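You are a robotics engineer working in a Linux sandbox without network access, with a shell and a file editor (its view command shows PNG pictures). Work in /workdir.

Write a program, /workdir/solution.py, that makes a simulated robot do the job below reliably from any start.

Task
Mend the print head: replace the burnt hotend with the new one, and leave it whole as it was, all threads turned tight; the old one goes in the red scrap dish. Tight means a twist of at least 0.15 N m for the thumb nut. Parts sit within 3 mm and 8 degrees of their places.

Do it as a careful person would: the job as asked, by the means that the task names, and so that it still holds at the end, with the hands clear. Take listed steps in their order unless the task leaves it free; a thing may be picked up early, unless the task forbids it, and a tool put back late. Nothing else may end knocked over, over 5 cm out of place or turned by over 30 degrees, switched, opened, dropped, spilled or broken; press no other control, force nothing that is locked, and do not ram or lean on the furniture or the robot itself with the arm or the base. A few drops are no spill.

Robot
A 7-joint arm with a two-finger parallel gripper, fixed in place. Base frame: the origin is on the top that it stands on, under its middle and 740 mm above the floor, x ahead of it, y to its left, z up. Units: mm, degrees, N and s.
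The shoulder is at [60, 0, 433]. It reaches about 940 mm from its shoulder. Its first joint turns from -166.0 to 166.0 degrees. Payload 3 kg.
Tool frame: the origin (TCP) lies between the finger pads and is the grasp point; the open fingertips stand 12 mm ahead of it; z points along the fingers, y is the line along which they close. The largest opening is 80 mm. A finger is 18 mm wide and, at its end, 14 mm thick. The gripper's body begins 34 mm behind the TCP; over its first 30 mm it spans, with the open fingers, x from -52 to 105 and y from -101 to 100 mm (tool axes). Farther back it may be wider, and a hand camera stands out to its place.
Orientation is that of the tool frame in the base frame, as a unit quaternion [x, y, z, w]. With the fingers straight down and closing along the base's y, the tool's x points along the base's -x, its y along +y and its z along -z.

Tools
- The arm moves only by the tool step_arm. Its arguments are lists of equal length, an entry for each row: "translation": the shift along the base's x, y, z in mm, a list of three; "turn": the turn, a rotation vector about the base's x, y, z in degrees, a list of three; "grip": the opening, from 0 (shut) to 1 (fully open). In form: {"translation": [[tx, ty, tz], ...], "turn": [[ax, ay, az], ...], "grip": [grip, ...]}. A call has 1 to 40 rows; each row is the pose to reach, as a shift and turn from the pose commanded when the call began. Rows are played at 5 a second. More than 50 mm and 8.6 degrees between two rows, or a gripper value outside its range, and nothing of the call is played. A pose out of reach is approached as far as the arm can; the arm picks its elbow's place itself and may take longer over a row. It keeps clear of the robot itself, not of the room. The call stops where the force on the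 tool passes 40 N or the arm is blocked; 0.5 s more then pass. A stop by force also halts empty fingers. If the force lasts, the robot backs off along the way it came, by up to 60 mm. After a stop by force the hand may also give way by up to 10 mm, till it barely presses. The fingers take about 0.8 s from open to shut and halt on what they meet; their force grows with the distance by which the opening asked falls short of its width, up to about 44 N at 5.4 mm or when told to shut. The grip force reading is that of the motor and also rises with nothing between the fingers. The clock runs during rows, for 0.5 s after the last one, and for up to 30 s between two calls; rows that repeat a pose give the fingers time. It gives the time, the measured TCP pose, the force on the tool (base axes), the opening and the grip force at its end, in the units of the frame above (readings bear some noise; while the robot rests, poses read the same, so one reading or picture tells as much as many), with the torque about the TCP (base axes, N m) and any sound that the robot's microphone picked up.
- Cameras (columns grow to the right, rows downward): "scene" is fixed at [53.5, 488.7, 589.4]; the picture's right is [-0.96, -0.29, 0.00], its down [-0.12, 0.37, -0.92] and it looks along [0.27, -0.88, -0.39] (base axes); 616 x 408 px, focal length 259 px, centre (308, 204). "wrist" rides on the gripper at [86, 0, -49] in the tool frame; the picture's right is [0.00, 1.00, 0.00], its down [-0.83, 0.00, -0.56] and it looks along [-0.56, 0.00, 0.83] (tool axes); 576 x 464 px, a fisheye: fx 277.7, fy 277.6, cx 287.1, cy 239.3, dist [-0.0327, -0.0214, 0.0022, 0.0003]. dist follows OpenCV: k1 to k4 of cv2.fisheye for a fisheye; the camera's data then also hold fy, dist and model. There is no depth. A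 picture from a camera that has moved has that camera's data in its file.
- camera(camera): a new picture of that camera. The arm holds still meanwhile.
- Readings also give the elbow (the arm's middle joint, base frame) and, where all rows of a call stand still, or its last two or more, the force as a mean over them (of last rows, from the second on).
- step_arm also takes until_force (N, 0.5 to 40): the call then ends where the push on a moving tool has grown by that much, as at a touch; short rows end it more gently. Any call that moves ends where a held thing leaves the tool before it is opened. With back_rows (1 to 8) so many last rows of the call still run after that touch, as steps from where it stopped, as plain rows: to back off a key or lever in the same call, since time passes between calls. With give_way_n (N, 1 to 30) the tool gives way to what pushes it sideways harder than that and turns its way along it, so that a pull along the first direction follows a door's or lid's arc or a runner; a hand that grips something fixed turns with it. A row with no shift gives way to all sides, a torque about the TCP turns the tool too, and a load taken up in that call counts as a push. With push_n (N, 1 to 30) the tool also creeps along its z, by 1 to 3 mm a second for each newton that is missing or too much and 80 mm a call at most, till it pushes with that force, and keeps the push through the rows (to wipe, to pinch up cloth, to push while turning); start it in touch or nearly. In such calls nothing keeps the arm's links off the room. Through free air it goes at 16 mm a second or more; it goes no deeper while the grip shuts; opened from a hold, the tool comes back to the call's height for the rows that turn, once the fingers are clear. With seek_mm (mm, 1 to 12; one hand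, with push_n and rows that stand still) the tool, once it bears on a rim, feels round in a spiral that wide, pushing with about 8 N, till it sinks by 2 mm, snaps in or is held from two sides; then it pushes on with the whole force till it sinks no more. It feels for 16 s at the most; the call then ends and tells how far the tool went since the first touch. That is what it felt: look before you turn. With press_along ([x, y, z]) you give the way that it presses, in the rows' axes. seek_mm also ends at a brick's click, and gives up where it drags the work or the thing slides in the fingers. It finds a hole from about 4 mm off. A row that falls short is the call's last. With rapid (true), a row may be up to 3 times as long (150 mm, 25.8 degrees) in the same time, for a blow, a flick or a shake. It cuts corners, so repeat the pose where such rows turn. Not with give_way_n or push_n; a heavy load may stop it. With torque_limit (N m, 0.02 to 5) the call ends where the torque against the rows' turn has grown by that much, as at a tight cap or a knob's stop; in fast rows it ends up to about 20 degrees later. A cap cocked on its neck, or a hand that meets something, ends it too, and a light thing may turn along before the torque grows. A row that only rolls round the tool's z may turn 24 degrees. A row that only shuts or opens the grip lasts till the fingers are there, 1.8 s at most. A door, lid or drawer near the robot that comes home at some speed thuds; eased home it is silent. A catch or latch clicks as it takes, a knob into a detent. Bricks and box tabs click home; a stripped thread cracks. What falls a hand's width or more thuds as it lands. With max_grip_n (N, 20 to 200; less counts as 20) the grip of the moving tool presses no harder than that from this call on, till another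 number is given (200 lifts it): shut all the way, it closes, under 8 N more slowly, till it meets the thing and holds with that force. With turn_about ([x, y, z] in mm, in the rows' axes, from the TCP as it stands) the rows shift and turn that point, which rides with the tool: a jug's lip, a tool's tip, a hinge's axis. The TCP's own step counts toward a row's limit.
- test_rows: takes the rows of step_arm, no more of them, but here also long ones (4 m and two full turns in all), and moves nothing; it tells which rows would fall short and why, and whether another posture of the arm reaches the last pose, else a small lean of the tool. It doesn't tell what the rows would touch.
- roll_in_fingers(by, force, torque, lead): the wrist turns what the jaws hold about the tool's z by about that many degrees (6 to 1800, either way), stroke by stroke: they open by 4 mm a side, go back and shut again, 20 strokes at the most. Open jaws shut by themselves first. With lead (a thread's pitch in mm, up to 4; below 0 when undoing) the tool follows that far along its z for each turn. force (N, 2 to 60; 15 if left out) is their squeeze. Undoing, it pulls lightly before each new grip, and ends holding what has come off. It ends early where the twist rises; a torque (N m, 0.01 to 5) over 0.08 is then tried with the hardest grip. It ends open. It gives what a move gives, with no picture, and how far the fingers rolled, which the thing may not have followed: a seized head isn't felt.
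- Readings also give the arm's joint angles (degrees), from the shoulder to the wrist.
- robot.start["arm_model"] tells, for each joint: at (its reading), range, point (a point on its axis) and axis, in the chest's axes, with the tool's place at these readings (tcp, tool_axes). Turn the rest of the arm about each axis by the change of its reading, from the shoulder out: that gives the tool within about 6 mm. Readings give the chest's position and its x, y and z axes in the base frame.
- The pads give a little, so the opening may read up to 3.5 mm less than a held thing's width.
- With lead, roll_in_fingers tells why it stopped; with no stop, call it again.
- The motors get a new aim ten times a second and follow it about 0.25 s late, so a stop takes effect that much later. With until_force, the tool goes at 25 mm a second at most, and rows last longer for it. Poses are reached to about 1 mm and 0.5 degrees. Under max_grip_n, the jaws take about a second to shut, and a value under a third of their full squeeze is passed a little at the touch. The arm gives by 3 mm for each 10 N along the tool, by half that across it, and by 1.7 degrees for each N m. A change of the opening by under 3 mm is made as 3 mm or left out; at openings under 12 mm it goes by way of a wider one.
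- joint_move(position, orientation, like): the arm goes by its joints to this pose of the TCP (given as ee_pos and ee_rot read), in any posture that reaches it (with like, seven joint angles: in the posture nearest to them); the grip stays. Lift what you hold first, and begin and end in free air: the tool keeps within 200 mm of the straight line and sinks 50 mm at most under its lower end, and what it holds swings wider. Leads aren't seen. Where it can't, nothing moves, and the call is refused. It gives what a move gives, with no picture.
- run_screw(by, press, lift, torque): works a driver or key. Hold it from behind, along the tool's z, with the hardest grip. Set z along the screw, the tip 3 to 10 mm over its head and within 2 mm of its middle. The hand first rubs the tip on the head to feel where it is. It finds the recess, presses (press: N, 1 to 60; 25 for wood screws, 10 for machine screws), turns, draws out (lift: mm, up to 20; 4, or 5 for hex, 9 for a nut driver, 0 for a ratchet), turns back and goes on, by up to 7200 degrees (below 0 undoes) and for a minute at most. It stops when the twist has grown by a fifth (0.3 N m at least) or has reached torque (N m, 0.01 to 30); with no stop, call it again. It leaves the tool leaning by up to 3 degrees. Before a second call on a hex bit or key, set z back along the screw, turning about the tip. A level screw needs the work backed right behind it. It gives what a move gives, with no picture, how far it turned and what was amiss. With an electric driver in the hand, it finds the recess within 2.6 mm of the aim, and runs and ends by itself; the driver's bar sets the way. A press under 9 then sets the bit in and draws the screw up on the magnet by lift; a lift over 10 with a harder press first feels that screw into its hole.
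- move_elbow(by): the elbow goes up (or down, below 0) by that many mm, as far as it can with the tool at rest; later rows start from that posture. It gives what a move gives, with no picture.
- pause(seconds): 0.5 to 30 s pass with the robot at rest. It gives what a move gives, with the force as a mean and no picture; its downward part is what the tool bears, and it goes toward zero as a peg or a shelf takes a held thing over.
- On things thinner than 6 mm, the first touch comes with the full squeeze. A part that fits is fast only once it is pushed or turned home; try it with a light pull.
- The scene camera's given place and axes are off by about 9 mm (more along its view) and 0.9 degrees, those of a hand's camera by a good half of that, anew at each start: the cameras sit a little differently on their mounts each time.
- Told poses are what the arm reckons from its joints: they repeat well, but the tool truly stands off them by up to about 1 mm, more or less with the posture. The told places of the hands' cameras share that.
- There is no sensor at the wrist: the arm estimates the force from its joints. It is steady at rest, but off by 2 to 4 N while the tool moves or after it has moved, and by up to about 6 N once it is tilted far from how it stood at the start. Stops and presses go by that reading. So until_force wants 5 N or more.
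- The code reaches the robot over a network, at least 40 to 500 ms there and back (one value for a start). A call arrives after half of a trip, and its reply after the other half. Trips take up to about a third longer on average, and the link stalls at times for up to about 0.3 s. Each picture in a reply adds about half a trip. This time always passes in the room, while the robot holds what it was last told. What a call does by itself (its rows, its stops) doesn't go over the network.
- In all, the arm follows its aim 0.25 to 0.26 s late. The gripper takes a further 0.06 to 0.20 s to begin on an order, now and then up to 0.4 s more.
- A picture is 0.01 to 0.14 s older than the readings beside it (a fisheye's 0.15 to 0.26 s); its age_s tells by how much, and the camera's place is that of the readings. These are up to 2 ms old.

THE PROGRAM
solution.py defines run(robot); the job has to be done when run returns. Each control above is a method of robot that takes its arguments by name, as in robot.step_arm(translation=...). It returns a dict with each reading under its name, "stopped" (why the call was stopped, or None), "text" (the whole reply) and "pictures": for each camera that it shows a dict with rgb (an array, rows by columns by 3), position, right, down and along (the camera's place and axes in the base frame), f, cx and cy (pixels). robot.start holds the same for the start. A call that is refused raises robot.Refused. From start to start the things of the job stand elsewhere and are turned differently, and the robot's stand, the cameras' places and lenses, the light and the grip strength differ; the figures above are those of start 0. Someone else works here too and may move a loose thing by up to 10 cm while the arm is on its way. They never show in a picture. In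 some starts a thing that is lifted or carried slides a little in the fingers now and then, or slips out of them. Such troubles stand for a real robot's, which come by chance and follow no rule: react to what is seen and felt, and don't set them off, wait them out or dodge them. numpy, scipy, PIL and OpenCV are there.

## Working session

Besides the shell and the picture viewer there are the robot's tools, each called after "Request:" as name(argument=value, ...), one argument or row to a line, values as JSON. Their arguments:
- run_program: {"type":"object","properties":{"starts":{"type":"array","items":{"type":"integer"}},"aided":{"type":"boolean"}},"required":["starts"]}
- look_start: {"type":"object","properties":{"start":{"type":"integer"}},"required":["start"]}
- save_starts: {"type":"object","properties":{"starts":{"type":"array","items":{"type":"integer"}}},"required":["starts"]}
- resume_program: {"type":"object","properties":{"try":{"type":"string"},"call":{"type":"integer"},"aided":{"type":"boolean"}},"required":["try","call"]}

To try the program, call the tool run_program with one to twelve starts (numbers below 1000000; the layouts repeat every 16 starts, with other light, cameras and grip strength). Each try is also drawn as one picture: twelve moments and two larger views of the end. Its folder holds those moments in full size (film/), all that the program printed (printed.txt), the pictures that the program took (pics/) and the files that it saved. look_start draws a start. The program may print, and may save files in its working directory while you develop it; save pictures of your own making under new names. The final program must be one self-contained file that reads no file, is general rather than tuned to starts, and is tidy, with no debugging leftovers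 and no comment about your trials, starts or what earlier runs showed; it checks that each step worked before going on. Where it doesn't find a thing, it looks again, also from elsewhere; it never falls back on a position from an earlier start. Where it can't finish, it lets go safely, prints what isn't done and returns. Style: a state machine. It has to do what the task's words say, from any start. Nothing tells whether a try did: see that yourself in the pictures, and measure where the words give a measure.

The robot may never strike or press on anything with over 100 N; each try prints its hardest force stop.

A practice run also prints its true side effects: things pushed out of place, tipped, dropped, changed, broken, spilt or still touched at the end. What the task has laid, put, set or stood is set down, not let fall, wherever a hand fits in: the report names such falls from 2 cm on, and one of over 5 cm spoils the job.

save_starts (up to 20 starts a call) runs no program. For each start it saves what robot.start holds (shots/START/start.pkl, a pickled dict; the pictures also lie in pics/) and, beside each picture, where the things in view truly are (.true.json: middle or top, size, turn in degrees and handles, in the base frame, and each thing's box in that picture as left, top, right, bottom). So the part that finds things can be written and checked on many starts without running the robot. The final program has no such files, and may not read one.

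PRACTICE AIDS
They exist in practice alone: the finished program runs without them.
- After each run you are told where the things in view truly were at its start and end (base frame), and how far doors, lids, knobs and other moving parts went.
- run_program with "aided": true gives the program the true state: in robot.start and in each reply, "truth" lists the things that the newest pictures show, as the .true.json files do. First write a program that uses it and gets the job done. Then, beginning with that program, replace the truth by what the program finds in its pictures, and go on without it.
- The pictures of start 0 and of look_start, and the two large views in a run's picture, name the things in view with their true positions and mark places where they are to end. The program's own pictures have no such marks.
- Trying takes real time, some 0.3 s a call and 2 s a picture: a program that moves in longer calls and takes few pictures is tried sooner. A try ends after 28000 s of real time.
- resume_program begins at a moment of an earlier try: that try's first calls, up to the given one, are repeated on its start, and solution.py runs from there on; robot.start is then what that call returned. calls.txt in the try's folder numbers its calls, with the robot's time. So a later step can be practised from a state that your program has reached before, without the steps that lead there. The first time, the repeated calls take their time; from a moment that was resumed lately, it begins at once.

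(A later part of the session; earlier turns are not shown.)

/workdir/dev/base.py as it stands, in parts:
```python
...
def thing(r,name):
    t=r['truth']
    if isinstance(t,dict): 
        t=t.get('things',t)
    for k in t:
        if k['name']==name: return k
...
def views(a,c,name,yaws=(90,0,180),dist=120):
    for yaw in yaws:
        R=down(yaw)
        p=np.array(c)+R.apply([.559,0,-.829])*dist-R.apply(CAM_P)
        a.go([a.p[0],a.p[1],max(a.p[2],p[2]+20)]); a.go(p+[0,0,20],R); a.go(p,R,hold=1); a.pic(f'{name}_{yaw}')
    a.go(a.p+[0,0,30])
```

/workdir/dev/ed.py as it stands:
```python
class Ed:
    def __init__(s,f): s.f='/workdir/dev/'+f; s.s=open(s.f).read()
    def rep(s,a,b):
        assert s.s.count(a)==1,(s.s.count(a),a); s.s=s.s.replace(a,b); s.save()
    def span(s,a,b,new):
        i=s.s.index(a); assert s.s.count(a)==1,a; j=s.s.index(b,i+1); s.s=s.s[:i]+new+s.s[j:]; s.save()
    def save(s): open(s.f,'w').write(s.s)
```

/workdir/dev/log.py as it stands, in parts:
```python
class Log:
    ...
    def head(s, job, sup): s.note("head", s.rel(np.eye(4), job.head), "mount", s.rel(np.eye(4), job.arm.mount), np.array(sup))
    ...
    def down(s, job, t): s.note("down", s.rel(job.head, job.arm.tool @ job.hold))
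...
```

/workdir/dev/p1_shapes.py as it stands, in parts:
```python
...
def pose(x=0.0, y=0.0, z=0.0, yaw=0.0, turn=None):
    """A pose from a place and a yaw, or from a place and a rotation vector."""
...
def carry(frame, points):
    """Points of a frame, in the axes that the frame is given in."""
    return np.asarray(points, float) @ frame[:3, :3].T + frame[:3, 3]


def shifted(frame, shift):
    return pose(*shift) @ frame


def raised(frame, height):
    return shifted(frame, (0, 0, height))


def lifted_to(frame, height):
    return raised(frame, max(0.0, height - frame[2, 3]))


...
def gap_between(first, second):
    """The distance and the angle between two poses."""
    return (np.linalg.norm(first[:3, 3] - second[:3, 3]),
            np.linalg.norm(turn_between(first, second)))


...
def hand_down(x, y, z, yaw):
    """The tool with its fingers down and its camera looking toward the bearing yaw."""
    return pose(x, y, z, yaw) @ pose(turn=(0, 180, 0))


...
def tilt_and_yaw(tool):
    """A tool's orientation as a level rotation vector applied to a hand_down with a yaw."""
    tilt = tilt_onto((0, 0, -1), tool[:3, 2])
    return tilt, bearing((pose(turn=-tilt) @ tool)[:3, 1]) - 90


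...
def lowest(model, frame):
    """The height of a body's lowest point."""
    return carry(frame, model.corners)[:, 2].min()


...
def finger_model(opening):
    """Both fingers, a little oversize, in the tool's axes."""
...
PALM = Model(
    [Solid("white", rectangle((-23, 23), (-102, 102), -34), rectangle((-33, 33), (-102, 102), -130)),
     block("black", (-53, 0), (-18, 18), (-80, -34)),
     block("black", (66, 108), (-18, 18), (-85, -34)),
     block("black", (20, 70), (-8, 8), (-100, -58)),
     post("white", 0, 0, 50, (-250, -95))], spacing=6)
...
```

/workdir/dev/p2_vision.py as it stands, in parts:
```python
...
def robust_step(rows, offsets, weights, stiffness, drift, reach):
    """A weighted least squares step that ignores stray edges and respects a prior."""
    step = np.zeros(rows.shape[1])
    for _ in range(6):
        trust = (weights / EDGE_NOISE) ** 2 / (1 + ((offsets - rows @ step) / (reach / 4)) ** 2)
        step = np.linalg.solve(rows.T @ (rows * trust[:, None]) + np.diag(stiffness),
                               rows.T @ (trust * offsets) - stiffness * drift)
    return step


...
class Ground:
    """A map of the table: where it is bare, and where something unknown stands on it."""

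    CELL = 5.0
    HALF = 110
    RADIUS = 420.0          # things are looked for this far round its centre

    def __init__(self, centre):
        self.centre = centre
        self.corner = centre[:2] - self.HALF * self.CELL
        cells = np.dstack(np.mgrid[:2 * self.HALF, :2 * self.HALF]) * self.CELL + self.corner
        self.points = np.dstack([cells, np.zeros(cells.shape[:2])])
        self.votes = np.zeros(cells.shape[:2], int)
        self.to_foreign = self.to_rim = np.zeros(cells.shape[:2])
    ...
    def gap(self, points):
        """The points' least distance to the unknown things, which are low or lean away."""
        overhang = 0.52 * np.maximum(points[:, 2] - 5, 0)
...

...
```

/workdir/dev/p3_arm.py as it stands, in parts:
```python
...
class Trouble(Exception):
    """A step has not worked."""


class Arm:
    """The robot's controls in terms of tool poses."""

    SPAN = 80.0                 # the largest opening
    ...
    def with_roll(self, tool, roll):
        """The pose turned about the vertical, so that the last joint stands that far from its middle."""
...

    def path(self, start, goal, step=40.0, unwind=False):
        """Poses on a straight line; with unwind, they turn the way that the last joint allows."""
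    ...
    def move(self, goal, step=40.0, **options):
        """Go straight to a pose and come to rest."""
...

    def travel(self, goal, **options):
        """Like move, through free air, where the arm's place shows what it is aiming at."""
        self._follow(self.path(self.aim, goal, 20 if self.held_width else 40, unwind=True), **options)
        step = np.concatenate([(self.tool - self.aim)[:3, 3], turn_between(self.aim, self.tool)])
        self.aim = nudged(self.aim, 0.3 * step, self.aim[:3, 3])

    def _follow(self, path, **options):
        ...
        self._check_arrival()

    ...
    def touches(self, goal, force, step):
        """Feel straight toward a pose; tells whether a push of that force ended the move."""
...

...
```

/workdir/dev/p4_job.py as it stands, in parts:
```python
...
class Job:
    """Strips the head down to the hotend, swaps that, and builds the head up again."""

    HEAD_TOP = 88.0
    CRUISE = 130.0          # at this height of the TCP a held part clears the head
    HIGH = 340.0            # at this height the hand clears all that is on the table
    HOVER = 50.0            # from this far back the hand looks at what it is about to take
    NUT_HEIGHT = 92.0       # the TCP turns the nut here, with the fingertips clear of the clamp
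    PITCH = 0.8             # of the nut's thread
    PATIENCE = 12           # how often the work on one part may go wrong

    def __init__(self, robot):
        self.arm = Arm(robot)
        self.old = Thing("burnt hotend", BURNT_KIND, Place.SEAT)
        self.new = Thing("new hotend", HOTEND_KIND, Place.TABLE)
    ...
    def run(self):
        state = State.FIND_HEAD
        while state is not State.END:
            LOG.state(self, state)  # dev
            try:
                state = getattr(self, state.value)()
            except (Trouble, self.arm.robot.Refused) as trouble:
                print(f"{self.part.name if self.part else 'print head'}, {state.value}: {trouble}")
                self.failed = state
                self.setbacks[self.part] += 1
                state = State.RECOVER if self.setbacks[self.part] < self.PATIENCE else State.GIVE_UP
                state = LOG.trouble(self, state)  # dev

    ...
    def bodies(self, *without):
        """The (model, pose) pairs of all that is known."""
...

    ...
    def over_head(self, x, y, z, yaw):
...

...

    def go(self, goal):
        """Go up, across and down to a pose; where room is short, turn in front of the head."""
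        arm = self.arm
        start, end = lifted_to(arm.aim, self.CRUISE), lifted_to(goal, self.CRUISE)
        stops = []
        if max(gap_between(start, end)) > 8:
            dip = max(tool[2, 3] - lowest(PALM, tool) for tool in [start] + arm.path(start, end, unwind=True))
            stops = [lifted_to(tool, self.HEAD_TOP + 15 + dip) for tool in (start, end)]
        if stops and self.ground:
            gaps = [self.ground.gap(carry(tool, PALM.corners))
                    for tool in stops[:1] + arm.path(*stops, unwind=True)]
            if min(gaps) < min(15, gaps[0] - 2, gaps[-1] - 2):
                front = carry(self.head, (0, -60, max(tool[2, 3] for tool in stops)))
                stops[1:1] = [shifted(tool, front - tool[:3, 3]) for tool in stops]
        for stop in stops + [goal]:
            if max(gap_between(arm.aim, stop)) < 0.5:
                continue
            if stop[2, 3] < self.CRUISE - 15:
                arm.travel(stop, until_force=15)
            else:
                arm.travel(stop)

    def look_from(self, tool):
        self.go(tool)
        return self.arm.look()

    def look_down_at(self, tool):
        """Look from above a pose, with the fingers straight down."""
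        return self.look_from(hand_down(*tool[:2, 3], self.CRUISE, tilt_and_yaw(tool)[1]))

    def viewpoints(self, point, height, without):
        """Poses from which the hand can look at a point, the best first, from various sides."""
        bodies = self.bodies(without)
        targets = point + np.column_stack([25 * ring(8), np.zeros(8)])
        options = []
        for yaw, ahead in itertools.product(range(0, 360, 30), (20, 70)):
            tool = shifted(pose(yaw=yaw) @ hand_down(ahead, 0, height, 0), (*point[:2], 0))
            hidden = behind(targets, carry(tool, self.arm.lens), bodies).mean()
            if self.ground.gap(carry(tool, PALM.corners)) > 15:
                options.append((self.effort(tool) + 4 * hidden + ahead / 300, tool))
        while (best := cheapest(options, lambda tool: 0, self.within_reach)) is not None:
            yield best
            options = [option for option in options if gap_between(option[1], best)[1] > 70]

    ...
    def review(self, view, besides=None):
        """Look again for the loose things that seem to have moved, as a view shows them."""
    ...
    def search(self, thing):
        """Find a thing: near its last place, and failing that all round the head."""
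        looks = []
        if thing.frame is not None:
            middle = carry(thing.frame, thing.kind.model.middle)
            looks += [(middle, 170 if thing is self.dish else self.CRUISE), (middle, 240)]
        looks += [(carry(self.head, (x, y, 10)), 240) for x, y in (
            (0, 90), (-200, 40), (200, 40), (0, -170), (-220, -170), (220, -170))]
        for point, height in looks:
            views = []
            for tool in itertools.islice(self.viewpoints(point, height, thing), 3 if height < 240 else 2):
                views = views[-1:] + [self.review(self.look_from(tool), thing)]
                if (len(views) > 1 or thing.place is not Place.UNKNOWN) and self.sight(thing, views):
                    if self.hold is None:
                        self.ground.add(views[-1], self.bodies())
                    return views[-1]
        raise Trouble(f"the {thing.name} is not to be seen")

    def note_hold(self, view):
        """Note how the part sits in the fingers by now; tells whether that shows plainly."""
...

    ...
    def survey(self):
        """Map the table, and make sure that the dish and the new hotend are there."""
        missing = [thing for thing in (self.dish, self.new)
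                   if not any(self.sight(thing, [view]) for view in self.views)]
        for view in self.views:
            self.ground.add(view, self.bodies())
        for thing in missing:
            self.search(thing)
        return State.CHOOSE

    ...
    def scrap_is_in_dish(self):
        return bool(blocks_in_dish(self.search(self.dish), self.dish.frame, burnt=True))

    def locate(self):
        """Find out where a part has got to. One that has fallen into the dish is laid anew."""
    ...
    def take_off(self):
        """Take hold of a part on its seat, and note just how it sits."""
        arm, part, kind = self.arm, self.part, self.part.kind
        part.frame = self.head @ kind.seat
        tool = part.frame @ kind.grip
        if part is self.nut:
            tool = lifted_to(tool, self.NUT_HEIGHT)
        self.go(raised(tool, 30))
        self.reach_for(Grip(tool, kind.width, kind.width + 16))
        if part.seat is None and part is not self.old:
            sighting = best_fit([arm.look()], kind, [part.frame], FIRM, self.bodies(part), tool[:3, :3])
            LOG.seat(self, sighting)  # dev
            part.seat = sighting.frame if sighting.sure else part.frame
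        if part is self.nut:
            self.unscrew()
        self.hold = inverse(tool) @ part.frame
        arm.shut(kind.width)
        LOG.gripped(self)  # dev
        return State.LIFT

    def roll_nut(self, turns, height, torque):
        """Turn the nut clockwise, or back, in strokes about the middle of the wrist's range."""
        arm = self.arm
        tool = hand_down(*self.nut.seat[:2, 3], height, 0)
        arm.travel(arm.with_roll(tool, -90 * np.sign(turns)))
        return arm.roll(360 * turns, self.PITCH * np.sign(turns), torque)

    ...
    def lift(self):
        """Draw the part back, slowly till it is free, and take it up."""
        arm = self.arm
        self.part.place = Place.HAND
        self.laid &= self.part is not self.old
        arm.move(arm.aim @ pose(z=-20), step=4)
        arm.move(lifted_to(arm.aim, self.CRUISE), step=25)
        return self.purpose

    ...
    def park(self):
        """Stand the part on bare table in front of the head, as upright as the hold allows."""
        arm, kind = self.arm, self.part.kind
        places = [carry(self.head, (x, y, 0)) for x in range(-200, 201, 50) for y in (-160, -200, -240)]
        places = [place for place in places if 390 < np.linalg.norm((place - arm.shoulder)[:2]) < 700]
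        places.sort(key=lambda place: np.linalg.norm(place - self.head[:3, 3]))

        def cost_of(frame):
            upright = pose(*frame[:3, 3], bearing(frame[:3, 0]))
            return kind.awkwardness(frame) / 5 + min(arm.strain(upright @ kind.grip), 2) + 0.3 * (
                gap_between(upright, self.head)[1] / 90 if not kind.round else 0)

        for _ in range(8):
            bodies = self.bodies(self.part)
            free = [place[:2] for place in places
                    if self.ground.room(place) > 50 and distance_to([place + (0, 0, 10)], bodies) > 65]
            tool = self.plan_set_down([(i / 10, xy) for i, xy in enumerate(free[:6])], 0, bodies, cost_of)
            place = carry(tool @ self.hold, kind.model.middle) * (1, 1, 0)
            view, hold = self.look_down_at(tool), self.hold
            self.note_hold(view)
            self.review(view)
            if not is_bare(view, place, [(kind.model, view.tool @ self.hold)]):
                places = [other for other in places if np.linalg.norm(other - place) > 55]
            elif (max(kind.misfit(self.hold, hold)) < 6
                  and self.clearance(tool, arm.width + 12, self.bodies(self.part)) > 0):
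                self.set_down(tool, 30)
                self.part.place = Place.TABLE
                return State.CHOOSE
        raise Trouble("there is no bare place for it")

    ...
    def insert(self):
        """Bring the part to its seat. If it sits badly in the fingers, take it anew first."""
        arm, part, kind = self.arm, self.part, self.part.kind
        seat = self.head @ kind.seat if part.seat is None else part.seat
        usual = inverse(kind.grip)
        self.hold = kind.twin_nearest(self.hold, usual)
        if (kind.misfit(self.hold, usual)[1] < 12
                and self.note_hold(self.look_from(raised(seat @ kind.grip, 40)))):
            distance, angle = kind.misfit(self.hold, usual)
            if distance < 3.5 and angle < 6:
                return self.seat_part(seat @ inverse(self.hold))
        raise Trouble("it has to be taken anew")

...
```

```bash
cd /workdir/dev; mkdir -p bak/v4; cp p?_*.py bak/v4/; cat > /tmp/e.py <<'E'
import sys; sys.path.insert(0,'/workdir/dev')
from ed import Ed
e=Ed('p3_arm.py')
e.rep('''    """A step has not worked."""
''','''    """A step has not worked."""


class Lost(Trouble):
    """A thing has been looked for everywhere in vain."""
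''')
e.span('    def travel(self, goal, **options):','        step = np.concatenate([(self.tool - self.aim)','''    def route(self, start, goal):
        return self.path(start, goal, 20 if self.held_width else 40, unwind=True)

    def travel(self, route, **options):
        """Follow poses through free air, where the arm's place shows what it is aiming at."""
        self._follow(route, **options)
''')
e=Ed('p2_vision.py')
e.rep('RADIUS = 420.0 ','RADIUS = 540.0 ')
e=Ed('p4_job.py')
e.rep('''                self.setbacks[self.part] += 1
''','''                self.setbacks[self.part] += 4 if isinstance(trouble, Lost) else 1
''')
e.rep('raise Trouble(f"the {thing.name} is not to be seen")','raise Lost(f"the {thing.name} is not to be seen")')
e.span('    def go(self, goal):','    def look_from','''    def aloft(self, tool):
        """A pose, lifted as far as travel needs. A part is carried low, where a slip does least harm."""
        height = self.CRUISE
        if self.hold is not None:
            corners = np.vstack([carry(frame, model.corners) for model, frame in self.bodies(self.part)])
            beyond = np.maximum(np.linalg.norm(corners[:, :2] - tool[:2, 3], axis=1) - 55, 0)
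            bottom = min(lowest(self.part.kind.model, tool @ self.hold), lowest(finger_model(40), tool))
            height = tool[2, 3] - bottom + max(self.LOOSE_TOP, *(corners[:, 2] - beyond)) + 12
        return lifted_to(tool, max(height, tool[2, 3] - lowest(PALM, tool) + self.HEAD_TOP + 12))

    def go(self, goal):
        """Go up, across and down to a pose; where room is short, turn in front of the head."""
        arm = self.arm

        def across(start, end):
            return [self.aloft(tool) for tool in arm.route(start, end)]

        start, end = self.aloft(arm.aim), self.aloft(goal)
        if max(gap_between(start, end)) > 8:
            stops = [end]
            if self.ground:
                gaps = [self.ground.gap(carry(tool, PALM.corners)) for tool in [start] + across(start, end)]
                if min(gaps) < min(15, gaps[0] - 2, gaps[-1] - 2):
                    front = carry(self.head, (0, -60, max(start[2, 3], end[2, 3])))
                    stops[:0] = [self.aloft(shifted(tool, front - tool[:3, 3])) for tool in (start, end)]
            if start[2, 3] > arm.aim[2, 3] + 2:
                arm.travel(arm.route(arm.aim, start))
            for stop in stops:
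                arm.travel(across(arm.aim, stop))
        if max(gap_between(arm.aim, goal)) > 1:
            arm.travel(arm.route(arm.aim, goal), until_force=15)

''')
e.rep('''    HEAD_TOP = 88.0
    CRUISE = 130.0          # at this height of the TCP a held part clears the head
''','''    HEAD_TOP = 88.0
    LOOSE_TOP = 42.0        # no loose thing on the table stands higher
    CRUISE = 130.0          # the empty hand travels at this height
''')
e.span('    def look_down_at','    def viewpoints','''    def look_down_at(self, place, tool, height):
        """Look past the held part at a place, turned like a pose but with the fingers straight down."""
        return self.look_from(self.aloft(hand_down(*place[:2], height, tilt_and_yaw(tool)[1]) @ pose(x=-25)))

''')
e.rep('''            view, hold = self.look_down_at(tool), self.hold
            self.note_hold(view)
            self.review(view)
''','''            view, hold = self.look_down_at(place, tool, 0), self.hold
            self.note_hold(view)
            self.review(view)
''')
e.rep('''            view, hold = self.look_down_at(tool), self.hold
''','''            view, hold = self.look_down_at(before[:3, 3], tool, 115), self.hold
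''')
e.rep('''        self.search(self.dish)
        for _ in range(6):
''','''        for _ in range(6):
''')
e.rep('arm.travel(arm.with_roll(tool, -90 * np.sign(turns)))','arm.travel(arm.route(arm.aim, arm.with_roll(tool, -90 * np.sign(turns))))')
e.rep('arm.move(lifted_to(arm.aim, self.CRUISE), step=25)','arm.move(self.aloft(arm.aim), step=25)')
e.rep('self.look_from(raised(seat @ kind.grip, 40))','self.look_from(self.aloft(seat @ kind.grip))')
e.span('        places = [carry(self.head, (x, y, 0)) for x in range(-200','        places.sort(','''        places = [carry(self.head, (x, y, 0)) for x in range(-300, 301, 50) for y in range(-280, -79, 40)
                  if np.hypot(x, y) > 155]
        places = [place for place in places if 380 < np.linalg.norm((place - arm.shoulder)[:2]) < 720]
''')
e.rep('''        missing = [thing for thing in (self.dish, self.new)
''','''        self.views.append(self.look_from(self.over_head(0, -190, 260, 90)))
        missing = [thing for thing in (self.dish, self.new)
''')
e.rep('''            (0, 90), (-200, 40), (200, 40), (0, -170), (-220, -170), (220, -170))]''','''            (0, 90), (-200, 40), (200, 40), (0, -170), (-220, -170), (220, -170),
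            (0, -330), (-380, 0), (380, 0), (300, -320))]''')
e.rep('''        self.go(raised(tool, 30))
        if not arm.touches(raised(tool, -10), 6''','''        self.go(raised(tool, 20))
        if not arm.touches(raised(tool, -10), 6''')
E
python /tmp/e.py; grep -n "travel(\|CRUISE" p4_job.py; sed -n '/def park/,/def discard/p' p4_job.py
```

```text
141:    CRUISE = 130.0          # the empty hand travels at this height
229:        return self.arm.reaches([lifted_to(hover, self.CRUISE), hover, *tools])
233:        height = self.CRUISE
257:                arm.travel(arm.route(arm.aim, start))
259:                arm.travel(across(arm.aim, stop))
261:            arm.travel(arm.route(arm.aim, goal), until_force=15)
330:            looks += [(middle, 170 if thing is self.dish else self.CRUISE), (middle, 240)]
465:        arm.travel(arm.route(arm.aim, arm.with_roll(tool, -90 * np.sign(turns))))
782:        self.go(lifted_to(self.arm.aim, self.CRUISE))
    def park(self):
        """Stand the part on bare table in front of the head, as upright as the hold allows."""
        arm, kind = self.arm, self.part.kind
        places = [carry(self.head, (x, y, 0)) for x in range(-300, 301, 50) for y in range(-280, -79, 40)
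                  if np.hypot(x, y) > 155]
        places = [place for place in places if 380 < np.linalg.norm((place - arm.shoulder)[:2]) < 720]
        places.sort(key=lambda place: np.linalg.norm(place - self.head[:3, 3]))

        def cost_of(frame):
            upright = pose(*frame[:3, 3], bearing(frame[:3, 0]))
            return kind.awkwardness(frame) / 5 + min(arm.strain(upright @ kind.grip), 2) + 0.3 * (
                gap_between(upright, self.head)[1] / 90 if not kind.round else 0)

        for _ in range(8):
            bodies = self.bodies(self.part)
            free = [place[:2] for place in places
                    if self.ground.room(place) > 50 and distance_to([place + (0, 0, 10)], bodies) > 65]
            tool = self.plan_set_down([(i / 10, xy) for i, xy in enumerate(free[:6])], 0, bodies, cost_of)
            place = carry(tool @ self.hold, kind.model.middle) * (1, 1, 0)
            view, hold = self.look_down_at(place, tool, 0), self.hold
            self.note_hold(view)
            self.review(view)
            if not is_bare(view, place, [(kind.model, view.tool @ self.hold)]):
                places = [other for other in places if np.linalg.norm(other - place) > 55]
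            elif (max(kind.misfit(self.hold, hold)) < 6
                  and self.clearance(tool, arm.width + 12, self.bodies(self.part)) > 0):
                self.set_down(tool, 30)
                self.part.place = Place.TABLE
                return State.CHOOSE
        raise Trouble("there is no bare place for it")

    def discard(self):
```

```bash
cd /workdir/dev && wc -l p*.py && cat p3_arm.py
```

```text
  387 p1_shapes.py
  637 p2_vision.py
  176 p3_arm.py
  852 p4_job.py
 2052 total


# ---------------------------------------------------------------- the arm

class Trouble(Exception):
    """A step has not worked."""


class Lost(Trouble):
    """A thing has been looked for everywhere in vain."""


class Arm:
    """The robot's controls in terms of tool poses."""

    SPAN = 80.0                 # the largest opening
    REACH = 707.0               # from the shoulder to the wrist, with a little to spare
    HAND, WRIST = 207.0, 88.0   # the wrist lies this far behind the TCP, and this far aside

    def __init__(self, robot):
        self.robot = robot
        model = robot.start["arm_model"]
        self.shoulder = np.add(robot.start["chest position"], model["point"][1])
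        self.roll_middle = np.mean(model["range"][-1])
        self.roll_play = np.ptp(model["range"][-1]) / 2
        self.mount = np.eye(4)
        self.held_width = None
        self._read(robot.start)
        self.aim = self.tool
        self.lens = carry(inverse(self.tool), robot.start["pictures"]["wrist"]["position"])
        self.grip = min(1.0, self.width / self.SPAN)

    def _read(self, reply):
        turn = Rotation.from_quat(reply["ee_rot"]).as_rotvec(degrees=True)
        self.tool = pose(*reply["ee_pos"], turn=turn)
        self.width = reply["width"]
        self.force = np.array(reply["ft_force"])
        self.joints = reply["joint angles"]
        self.stopped = reply["stopped"] or ""
        LOG.call(self, reply)  # dev
        if self.held_width and self.width < self.held_width - 12:
            self.held_width, self.aim = None, self.tool
            raise Trouble("it has slipped out of the fingers")

    def look(self):
        picture = self.robot.camera(camera="wrist")["pictures"]["wrist"]
        LOG.picture(self, picture)  # dev
        return View(picture, self.tool, self.width, self.mount)

    # -------- what the arm can do

    def bearing_of(self, tool):
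        return bearing(tool[:3, 3] - self.shoulder)

    def roll_for(self, tool):
        """How far the last joint has to stand from its middle in a pose."""
        return wrapped(self.bearing_of(tool) - tilt_and_yaw(tool)[1] - self.roll_middle)

    def strain(self, tool):
        """How awkward a pose is: 0 at best, about 1 at the last joint's end, inf out of reach."""
        back = tool[:3, 3] - self.HAND * tool[:3, 2] - self.shoulder
        along = back @ tool[:3, 2]
        aside = np.linalg.norm(back - along * tool[:3, 2]) - self.WRIST
        roll = abs(self.roll_for(tool))
        if np.hypot(along, aside) > self.REACH or aside < 130 or roll > self.roll_play - 12:
            return np.inf
        return (roll / self.roll_play) ** 2

    def with_roll(self, tool, roll):
        """The pose turned about the vertical, so that the last joint stands that far from its middle."""
        return nudged(tool, np.array([0, 0, 0, 0, 0, self.roll_for(tool) - roll]), tool[:3, 3])

    def path(self, start, goal, step=40.0, unwind=False):
        """Poses on a straight line; with unwind, they turn the way that the last joint allows."""
        (tilt, yaw), (goal_tilt, goal_yaw) = tilt_and_yaw(start), tilt_and_yaw(goal)
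        shift, turn = goal[:3, 3] - start[:3, 3], 0
        if unwind:
            turn = (wrapped(self.bearing_of(goal) - self.bearing_of(start))
                    + self.joints[-1] - self.roll_middle - self.roll_for(goal))
        turn += wrapped(goal_yaw - yaw - turn)
        count = int(max(np.linalg.norm(shift) / step,
                        (abs(turn) + 1.5 * np.linalg.norm(goal_tilt - tilt)) / 8)) + 1
        return [pose(*(start[:3, 3] + part * shift), turn=tilt + part * (goal_tilt - tilt))
                @ hand_down(0, 0, 0, yaw + part * turn) for part in np.arange(1, count + 1) / count]

    def _rows(self, poses):
        return {"translation": [(row - self.aim)[:3, 3].tolist() for row in poses],
                "turn": [turn_between(self.aim, row).tolist() for row in poses],
                "grip": [self.grip] * len(poses)}

    def reaches(self, poses):
        """Whether the arm can travel to the first of some poses, and on through the others."""
        rows = self._rows(self.path(self.aim, poses[0], unwind=True)[2::3] + poses)
        return "short by" not in self.robot.test_rows(**rows)["text"]

    # -------- moving

    def play(self, poses, **options):
        """Go through the poses; tells whether the last was reached without a stop."""
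        for first in range(0, len(poses), 20):
            batch = poses[first:first + 20]
            rows, self.aim = self._rows(batch), batch[-1]
            self._read(self.robot.step_arm(**rows, **options))
            if self.stopped:
                self.aim = self.tool
                return False
        return True

    def move(self, goal, step=40.0, **options):
        """Go straight to a pose and come to rest."""
        self._follow(self.path(self.aim, goal, step), **options)

    def route(self, start, goal):
        return self.path(start, goal, 20 if self.held_width else 40, unwind=True)

    def travel(self, route, **options):
        """Follow poses through free air, where the arm's place shows what it is aiming at."""
        self._follow(route, **options)
        step = np.concatenate([(self.tool - self.aim)[:3, 3], turn_between(self.aim, self.tool)])
        self.aim = nudged(self.aim, 0.3 * step, self.aim[:3, 3])

    def _follow(self, path, **options):
        if not self.play(path + path[-1:], **options):
            raise Trouble(f"the arm was held up ({self.stopped})")
        self._check_arrival()

    def _check_arrival(self):
        if max(gap_between(self.tool, self.aim)) > 13:
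            self.aim = self.tool
            raise Trouble("the arm has fallen short")

    def touches(self, goal, force, step):
        """Feel straight toward a pose; tells whether a push of that force ended the move."""
        arrived = self.play(self.path(self.aim, goal, step) + [goal], until_force=force)
        self._check_arrival()
        return not arrived

    def settle(self, goal):
        """Go to a nearby pose, and make up for what friction in the joints leaves over."""
        self.move(goal, step=5, until_force=12)
        for _ in range(3):
            shift, turn = (goal - self.tool)[:3, 3], turn_between(self.tool, goal)
            if (np.abs(shift) < (0.3, 0.3, 0.6)).all() and (np.abs(turn) < 0.4).all():
                break
            step = np.concatenate([0.6 * shift, 0.5 * turn])
            self.move(nudged(self.aim, step, self.aim[:3, 3]), until_force=12)

    def resists_pull(self, height):
        """Aim that much higher than the tool stands; tells whether the held thing stays put."""
        before = self.tool[2, 3]
        self.move(raised(self.aim, before + height - self.aim[2, 3]), step=1.5)
        LOG.note("pull", self.tool[2, 3] - before, self.force)  # dev
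        return self.tool[2, 3] - before < 0.35 * height

    # -------- the fingers

    def open(self, width=SPAN):
        self.held_width = None
        self.grip = min(1.0, width / self.SPAN)
        self.play([self.aim] * 2)

    def shut(self, width):
        """Grip a thing of about that width."""
        self.grip = 0.0
        self.play([self.aim] * 5, max_grip_n=200)
        if not width - 4 < self.width < width + 2.5:
            raise Trouble(f"the fingers have shut to {self.width} mm instead of {width} mm")
        self.held_width = self.width

    def roll(self, by, lead, torque):
        """Turn a nut stroke by stroke; gives the reason why the turning ended."""
        self.held_width = None
        reply = self.robot.roll_in_fingers(by=by, force=50, lead=lead, torque=torque)
        self._read(reply)
        self.aim, self.grip = self.tool, min(1.0, self.width / self.SPAN)
        return self.stopped
```

```bash
cd /workdir/dev && sed -n 1,480p p4_job.py
```

```text
# ---------------------------------------------------------------- planning grips

TILTS = range(-49, 50, 7)
EASY_TILTS = [(tilt, hand_down(0, 0, 0, 0) @ pose(turn=(0, tilt, 0))) for tilt in (-21, 0, 21, 42)]


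def cheapest(options, extra_cost, feasible):
    """The best feasible one of some (cost, option) pairs, given a further cost that is slow to work out."""
    best, least = None, np.inf
    for cost, option in sorted(options, key=lambda pair: pair[0]):
        if cost >= least:
            break
        cost += extra_cost(option)
        if cost < least and feasible(option):
            best, least = option, cost
    return best


@dataclass
class Grip:
    """A pose of the tool on a thing, with the thing's width there and the opening beforehand."""

    tool: np.ndarray
    width: float
    opening: float


def pinches_at(point, across, width):
    """Poses of the tool that close level enough along a direction, near a point: (cost, pose) pairs."""
    if abs(across[2]) > 0.45:
        return
    ahead = (across[2] * across - Z_AXIS) / np.sqrt(1 - across[2] ** 2)
    for side, tilt, (x, z) in itertools.product((1, -1), TILTS, ((0, -2), (0, -6), (4, -3), (-4, -3))):
        tool = pose(*point)
        tool[:3, :3] = np.column_stack([np.cross(side * across, ahead), side * across, ahead])
        tool = tool @ pose(turn=(0, tilt, 0)) @ pose(x, 0, z)
        tool = raised(tool, max(0, 2.1 - lowest(finger_model(width + 16), tool)))
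        aside, _, depth = carry(inverse(tool), point)
        if abs(aside) < 7 and depth < 9.5:
            yield depth / 20 + abs(aside) / 8 + abs(tilt) / 100, tool


def grips_on(kind, frame):
    """The ways to take a thing as it lies, as (cost, grip) pairs.

    The usual grip is the cheapest; then come those from which it is most easily stood upright.
    """
    for twin in range(kind.symmetry):
        own = frame @ pose(yaw=360 * twin / kind.symmetry)
        tools = []
        if lean(own) < 25:
            tools.append((0.5 * (twin > 0 and kind.symmetry == 2), own @ kind.grip, kind.width))
        for rank, (point, direction, width) in enumerate(kind.pinches):
            for cost, tool in pinches_at(carry(own, point), own[:3, :3] @ direction, width):
                hold = inverse(tool) @ own
                outcome = min(kind.awkwardness(hand @ hold) + abs(tilt) / 2 for tilt, hand in EASY_TILTS)
                tools.append((3 + cost + rank / 10 + outcome / 15, tool, width))
        for cost, tool, width in tools:
            yield cost, Grip(tool, width, min(width + 16, Arm.SPAN))
            yield cost + 0.6, Grip(tool, width, width + 8)


def pushes_on(model, frame, way):
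    """Poses of the shut fingers just behind a thing, to push it along a way: (cost, pose) pairs."""
    points, middle = carry(frame, model.points), carry(frame, model.middle)
    across = np.cross(Z_AXIS, way)
    for yaw, tilt, aside, height in itertools.product(
            range(0, 360, 45), (0, -20, 20, -40, 40), (0, -7, 7, -14, 14), (4, 10)):
        tool = hand_down(*(middle + aside * across), bearing(way) + yaw) @ pose(turn=(0, tilt, 0))
        tool = raised(tool, lowest(model, frame) + height - lowest(finger_model(0), tool))
        tips = carry(tool, finger_model(0).points)
        tips = tips[tips[:, 2] < points[:, 2].max() + 3]
        yield ((yaw % 90 + abs(tilt)) / 50 + abs(aside) / 7 + height / 10,
               shifted(tool, ((points @ way).min() - (tips @ way).max() - 3) * way))


def spiral(pitch, count):
    """Level shifts on a triangular grid, the shortest first."""
    shifts = [pitch * np.array([a + b / 2, b * 0.866, 0])
              for a, b in itertools.product(range(-3, 4), repeat=2)]
    return sorted(shifts, key=lambda shift: (round(np.linalg.norm(shift), 2), bearing(shift)))[:count]


# ---------------------------------------------------------------- the job

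class State(enum.Enum):
    """The job's states. Each is a method of Job that gives the next state."""

    FIND_HEAD = "find_head"
    MEASURE_HEAD = "measure_head"
    SURVEY = "survey"
    CHOOSE = "choose"
    LOCATE = "locate"
    TAKE_OFF = "take_off"
    PICK_UP = "pick_up"
    MAKE_ROOM = "make_room"
    SHOVE = "shove"
    LIFT = "lift"
    PARK = "park"
    DISCARD = "discard"
    INSERT = "insert"
    TIGHTEN = "tighten"
    VERIFY = "verify"
    INSPECT = "inspect"
    RECOVER = "recover"
    GIVE_UP = "give_up"
    END = None


class Place(enum.Enum):
    SEAT = "on its seat"
    TABLE = "on the table"
    ASKEW = "lying on something else"
    HAND = "in the hand"
    UNKNOWN = "not seen in its place"
    DISH = "in the scrap dish"


@dataclass(eq=False)
class Thing:
    """What is known of one thing at present."""

    name: str
    kind: Kind
    place: Place
    frame: np.ndarray = None        # its pose when last seen
    seat: np.ndarray = None         # its pose on the head, as seen from its grip

    @property
    def body(self):
        return self.kind.model, self.frame


class Job:
    """Strips the head down to the hotend, swaps that, and builds the head up again."""

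    HEAD_TOP = 88.0
    LOOSE_TOP = 42.0        # no loose thing on the table stands higher
    CRUISE = 130.0          # the empty hand travels at this height
    HIGH = 340.0            # at this height the hand clears all that is on the table
    HOVER = 50.0            # from this far back the hand looks at what it is about to take
    NUT_HEIGHT = 92.0       # the TCP turns the nut here, with the fingertips clear of the clamp
    PITCH = 0.8             # of the nut's thread
    PATIENCE = 12           # how often the work on one part may go wrong

    def __init__(self, robot):
        self.arm = Arm(robot)
        self.old = Thing("burnt hotend", BURNT_KIND, Place.SEAT)
        self.new = Thing("new hotend", HOTEND_KIND, Place.TABLE)
        self.clamp = Thing("clamp", CLAMP_KIND, Place.SEAT)
        self.nut = Thing("thumb nut", NUT_KIND, Place.SEAT)
        self.duct = Thing("fan duct", DUCT_KIND, Place.SEAT)
        self.dish = Thing("scrap dish", DISH_KIND, Place.TABLE)
        self.stack = [self.new, self.clamp, self.nut, self.duct]
        self.head = self.ground = None
        self.views = []
        self.part = None            # the part in work
        self.purpose = None         # the state in which it is to be put down
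        self.hold = None            # its pose in the tool's axes, while it is held
        self.failed = None          # the state that went wrong last
        self.vain = []              # poses of the tool that have been tried on it in vain
        self.laid = False           # whether the burnt hotend has been set down in the dish
        self.setbacks = collections.Counter()

    def run(self):
        state = State.FIND_HEAD
        while state is not State.END:
            LOG.state(self, state)  # dev
            try:
                state = getattr(self, state.value)()
            except (Trouble, self.arm.robot.Refused) as trouble:
                print(f"{self.part.name if self.part else 'print head'}, {state.value}: {trouble}")
                self.failed = state
                self.setbacks[self.part] += 4 if isinstance(trouble, Lost) else 1
                state = State.RECOVER if self.setbacks[self.part] < self.PATIENCE else State.GIVE_UP
                state = LOG.trouble(self, state)  # dev

    # -------- getting about

    def bodies(self, *without):
        """The (model, pose) pairs of all that is known."""
        if self.hold is not None:
            self.part.frame = self.arm.tool @ self.hold
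        things = [thing for thing in (self.old, self.dish, *self.stack) if thing not in without
                  and thing.frame is not None and thing.place is not Place.UNKNOWN]
        return [(CARRIAGE, self.head), (UNDERSIDE, self.head)] + [thing.body for thing in things]

    def loose_things(self):
        """The things that lie about, other than the part in work."""
        return [thing for thing in (self.dish, self.old, *self.stack)
                if thing is not self.part and thing.frame is not None
                and thing.place in (Place.TABLE, Place.ASKEW)]

    def over_head(self, x, y, z, yaw):
        return self.head @ hand_down(x, y, z, yaw)

    def clearance(self, tool, opening, bodies):
        """The least room round the hand, less what its bulkier parts should keep to spare."""
        gaps = []
        for model, spare in ((finger_model(round(opening)), 0), (PALM, 3)):
            points = carry(tool, model.points)
            gaps += [points[:, 2].min() - spare if spare or points[:, 2].min() < 2 else np.inf,
                     self.ground.gap(points) - 3 * spare]
            gaps += [gap_of_bodies((model, tool), body) - spare for body in bodies]
        return min(gaps)

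    def crowding(self, tools, opening, bodies):
        """A cost for the hand's nearness to other things in some poses; inf where it would touch."""
        cost = 0.0
        for tool in tools:
            gap = self.clearance(tool, opening, bodies)
            if gap < 1:
                return np.inf
            cost = max(cost, 0.3 * (6 - gap))
        return cost

    def effort(self, tool):
        """A cost for going to a pose and being there."""
        arm = self.arm
        tries = sum(distance < 10 and angle < 25
                    for distance, angle in (gap_between(tool, vain) for vain in self.vain))
        return arm.strain(tool) + abs(arm.roll_for(tool) - arm.roll_for(arm.tool)) / 300 + 4 * tries

    def within_reach(self, *tools):
        """Whether the arm can come down to the first pose, and go on to the others."""
        hover = tools[0] @ pose(z=-self.HOVER)
        return self.arm.reaches([lifted_to(hover, self.CRUISE), hover, *tools])

    def aloft(self, tool):
        """A pose, lifted as far as travel needs. A part is carried low, where a slip does least harm."""
        height = self.CRUISE
        if self.hold is not None:
            corners = np.vstack([carry(frame, model.corners) for model, frame in self.bodies(self.part)])
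            beyond = np.maximum(np.linalg.norm(corners[:, :2] - tool[:2, 3], axis=1) - 55, 0)
            bottom = min(lowest(self.part.kind.model, tool @ self.hold), lowest(finger_model(40), tool))
            height = tool[2, 3] - bottom + max(self.LOOSE_TOP, *(corners[:, 2] - beyond)) + 12
        return lifted_to(tool, max(height, tool[2, 3] - lowest(PALM, tool) + self.HEAD_TOP + 12))

    def go(self, goal):
        """Go up, across and down to a pose; where room is short, turn in front of the head."""
        arm = self.arm

        def across(start, end):
            return [self.aloft(tool) for tool in arm.route(start, end)]

        start, end = self.aloft(arm.aim), self.aloft(goal)
        if max(gap_between(start, end)) > 8:
            stops = [end]
            if self.ground:
                gaps = [self.ground.gap(carry(tool, PALM.corners)) for tool in [start] + across(start, end)]
                if min(gaps) < min(15, gaps[0] - 2, gaps[-1] - 2):
                    front = carry(self.head, (0, -60, max(start[2, 3], end[2, 3])))
                    stops[:0] = [self.aloft(shifted(tool, front - tool[:3, 3])) for tool in (start, end)]
            if start[2, 3] > arm.aim[2, 3] + 2:
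                arm.travel(arm.route(arm.aim, start))
            for stop in stops:
                arm.travel(across(arm.aim, stop))
        if max(gap_between(arm.aim, goal)) > 1:
            arm.travel(arm.route(arm.aim, goal), until_force=15)

    def look_from(self, tool):
        self.go(tool)
        return self.arm.look()

    def look_down_at(self, place, tool, height):
        """Look past the held part at a place, turned like a pose but with the fingers straight down."""
        return self.look_from(self.aloft(hand_down(*place[:2], height, tilt_and_yaw(tool)[1]) @ pose(x=-25)))

    def viewpoints(self, point, height, without):
        """Poses from which the hand can look at a point, the best first, from various sides."""
        bodies = self.bodies(without)
        targets = point + np.column_stack([25 * ring(8), np.zeros(8)])
        options = []
        for yaw, ahead in itertools.product(range(0, 360, 30), (20, 70)):
            tool = shifted(pose(yaw=yaw) @ hand_down(ahead, 0, height, 0), (*point[:2], 0))
            hidden = behind(targets, carry(tool, self.arm.lens), bodies).mean()
            if self.ground.gap(carry(tool, PALM.corners)) > 15:
                options.append((self.effort(tool) + 4 * hidden + ahead / 300, tool))
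        while (best := cheapest(options, lambda tool: 0, self.within_reach)) is not None:
            yield best
            options = [option for option in options if gap_between(option[1], best)[1] > 70]

    # -------- finding things

    def sight(self, thing, views):
        """Look for a thing in one or two views, and note its pose if it is plainly there."""
        kind, others = thing.kind, self.bodies(thing)
        lying, askew = spot_lying(views, kind, others, self.ground), None
        if thing.place is Place.TABLE and thing.frame is not None:
            starts = [kind.settled(thing.frame)]
            if lying:
                shift = carry(lying.frame, kind.model.middle) - carry(starts[0], kind.model.middle)
                starts.append(shifted(starts[0], shift * (1, 1, 0)))
            stayed = best_fit(views, kind, starts, LEVEL, others)
            near = lying and max(kind.misfit(lying.frame, stayed.frame)) < 8
            lying = likelier(stayed, lying, 0 if near else 0.12)
        if len(views) > 1 and thing is not self.dish:
            askew = spot_askew(views, kind, others, self.ground)
        elif thing.place is Place.ASKEW:
            askew = fit_near(views, kind, thing.frame, others, LOOSE)
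        sighting = likelier(lying, askew)
        if kind.model is HOTEND and self.dish.frame is not None and not (sighting and sighting.sure):
            sighting = askew = spot_in_dish(views, kind, self.dish.frame, others)
        LOG.sighting(thing, lying, askew, sighting)  # dev
        if not (sighting and sighting.sure):
            return False
        thing.place = Place.TABLE if sighting is lying else Place.ASKEW
        thing.frame = (sighting.frame if thing.frame is None
                       else kind.twin_nearest(sighting.frame, thing.frame))
        return True

    def review(self, view, besides=None):
        """Look again for the loose things that seem to have moved, as a view shows them."""
        for thing in self.loose_things():
            left = has_left(view, thing.body, self.bodies(thing))
            strays = patches_of(view, thing.kind, self.bodies(), self.ground)
            if thing is not besides and (left > 0.15 or strays):
                if not self.sight(thing, [view]) and left > 0.5:
                    thing.place = Place.UNKNOWN
                LOG.note("reviewed", thing.name, left, thing.place.name)  # dev
        return view

    def search(self, thing):
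        """Find a thing: near its last place, and failing that all round the head."""
        looks = []
        if thing.frame is not None:
            middle = carry(thing.frame, thing.kind.model.middle)
            looks += [(middle, 170 if thing is self.dish else self.CRUISE), (middle, 240)]
        looks += [(carry(self.head, (x, y, 10)), 240) for x, y in (
            (0, 90), (-200, 40), (200, 40), (0, -170), (-220, -170), (220, -170),
            (0, -330), (-380, 0), (380, 0), (300, -320))]
        for point, height in looks:
            views = []
            for tool in itertools.islice(self.viewpoints(point, height, thing), 3 if height < 240 else 2):
                views = views[-1:] + [self.review(self.look_from(tool), thing)]
                if (len(views) > 1 or thing.place is not Place.UNKNOWN) and self.sight(thing, views):
                    if self.hold is None:
                        self.ground.add(views[-1], self.bodies())
                    return views[-1]
        raise Lost(f"the {thing.name} is not to be seen")

    def note_hold(self, view):
        """Note how the part sits in the fingers by now; tells whether that shows plainly."""
        sighting = fit_near([view], self.part.kind, view.tool @ self.hold, self.bodies(self.part), SLID)
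        LOG.held(self, view, sighting)  # dev
        if sighting.sure:
            self.hold = inverse(view.tool) @ sighting.frame
        return sighting.sure

    # -------- states: taking stock

    def find_head(self):
        """Look over the table from high up, sweeping outward from where the hand is."""
        arm = self.arm
        arm.move(lifted_to(arm.aim, self.HIGH))
        arm.open()
        first = np.clip(arm.bearing_of(arm.tool), -60, 60)
        for turn in (0, 55, -55, 110, -110):
            if abs(first + turn) > 130:
                continue
            view = self.look_from(
                pose(*arm.shoulder[:2], 0, first + turn) @ hand_down(370, 0, self.HIGH, 0))
            self.head = spot_head(view)
            if self.head is not None:
                return State.MEASURE_HEAD
        raise Trouble("it is not to be seen" if view.brightness > 10 else "the pictures are black")

    def measure_head(self):
        """Fit the head, and the camera's seat on the hand, to pictures from five sides."""
        views = [self.look_from(self.over_head(0, -70, 260, 90))]
        self.head = spot_head(views[0])
        if self.head is None:
            raise Trouble("it is not where it seemed to be")
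        for place in ((0, -10, 180, 90), (15, -5, 118, 20), (0, 10, 118, 90), (-15, -5, 118, 160)):
            views.append(self.look_from(self.over_head(*place)))
        self.head, self.arm.mount, supports = calibrate(views, self.head)
        LOG.head(self, supports)  # dev
        if np.mean(supports) < 0.35:
            raise Trouble("its pictures do not agree with each other")
        for thing in (self.old, self.clamp, self.nut, self.duct):
            thing.frame = self.head @ thing.kind.seat
        self.views, self.ground = views, Ground(self.head[:3, 3])
        return State.SURVEY

    def survey(self):
        """Map the table, and make sure that the dish and the new hotend are there."""
        self.views.append(self.look_from(self.over_head(0, -190, 260, 90)))
        missing = [thing for thing in (self.dish, self.new)
                   if not any(self.sight(thing, [view]) for view in self.views)]
        for view in self.views:
            self.ground.add(view, self.bodies())
        for thing in missing:
            self.search(thing)
        return State.CHOOSE

    def choose(self):
        """Pick the next part to move: first what is in the way, then the lowest one missing."""
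        for self.part in (self.old, *self.stack):
            if self.part.place is Place.UNKNOWN:
                return State.LOCATE
        missing = [part for part in self.stack if part.place is not Place.SEAT]
        if not missing and self.old.place is Place.DISH:
            self.part = None
            return State.INSPECT
        covering = self.stack[self.stack.index(missing[0]) + 1:] if missing else []
        in_the_way = [part for part in covering if part.place is not Place.TABLE]
        in_the_way.sort(key=lambda part: part.place is Place.ASKEW)
        if in_the_way:
            self.part, self.purpose = in_the_way[-1], State.PARK
        elif self.old.place is not Place.DISH:
            self.part, self.purpose = self.old, State.DISCARD
        else:
            self.part, self.purpose = missing[0], State.INSERT
        offset = inverse(self.head @ self.part.kind.seat) @ self.part.frame
        on_stud = self.part is self.nut and np.hypot(*offset[:2, 3]) < 3 and offset[2, 3] < 8
        return State.TAKE_OFF if self.part.place is Place.SEAT or on_stud else State.PICK_UP

    def scrap_is_in_dish(self):
        return bool(blocks_in_dish(self.search(self.dish), self.dish.frame, burnt=True))

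    def locate(self):
        """Find out where a part has got to. One that has fallen into the dish is laid anew."""
        self.arm.open()
        if (self.part is self.old and (self.laid or self.setbacks[self.old] > self.PATIENCE / 2)
                and self.scrap_is_in_dish()):
            self.old.place = Place.DISH
        else:
            self.search(self.part)
        return State.CHOOSE

    # -------- states: taking a part

    def reach_for(self, grip):
        """From the hovering pose, feel the open fingers down to a grip."""
        self.arm.open(grip.opening)
        if self.arm.touches(grip.tool, 9, step=5):
            raise Trouble("the fingers have met something on their way")

    def take_off(self):
        """Take hold of a part on its seat, and note just how it sits."""
        arm, part, kind = self.arm, self.part, self.part.kind
        part.frame = self.head @ kind.seat
        tool = part.frame @ kind.grip
        if part is self.nut:
            tool = lifted_to(tool, self.NUT_HEIGHT)
        self.go(raised(tool, 30))
        self.reach_for(Grip(tool, kind.width, kind.width + 16))
        if part.seat is None and part is not self.old:
            sighting = best_fit([arm.look()], kind, [part.frame], FIRM, self.bodies(part), tool[:3, :3])
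            LOG.seat(self, sighting)  # dev
            part.seat = sighting.frame if sighting.sure else part.frame
        if part is self.nut:
            self.unscrew()
        self.hold = inverse(tool) @ part.frame
        arm.shut(kind.width)
        LOG.gripped(self)  # dev
        return State.LIFT

    def roll_nut(self, turns, height, torque):
        """Turn the nut clockwise, or back, in strokes about the middle of the wrist's range."""
        arm = self.arm
        tool = hand_down(*self.nut.seat[:2, 3], height, 0)
        arm.travel(arm.route(arm.aim, arm.with_roll(tool, -90 * np.sign(turns))))
        return arm.roll(360 * turns, self.PITCH * np.sign(turns), torque)

    def unscrew(self):
        for done in range(0, 12, 2):
            if "come off" in self.roll_nut(-2, self.NUT_HEIGHT + min(done, 4) * self.PITCH, 0.6):
                return
        raise Trouble("it does not come off its thread")

    def plan_grip(self, part, bodies):
        """The best grip on a loose part that the hand has room for among the bodies, or None."""
        return cheapest(
            [(cost + self.effort(grip.tool), grip) for cost, grip in grips_on(part.kind, part.frame)],
            lambda grip: self.crowding([grip.tool @ pose(z=-back) for back in (0, 20, self.HOVER)],
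                                       grip.opening, bodies),
            lambda grip: self.within_reach(grip.tool))
```

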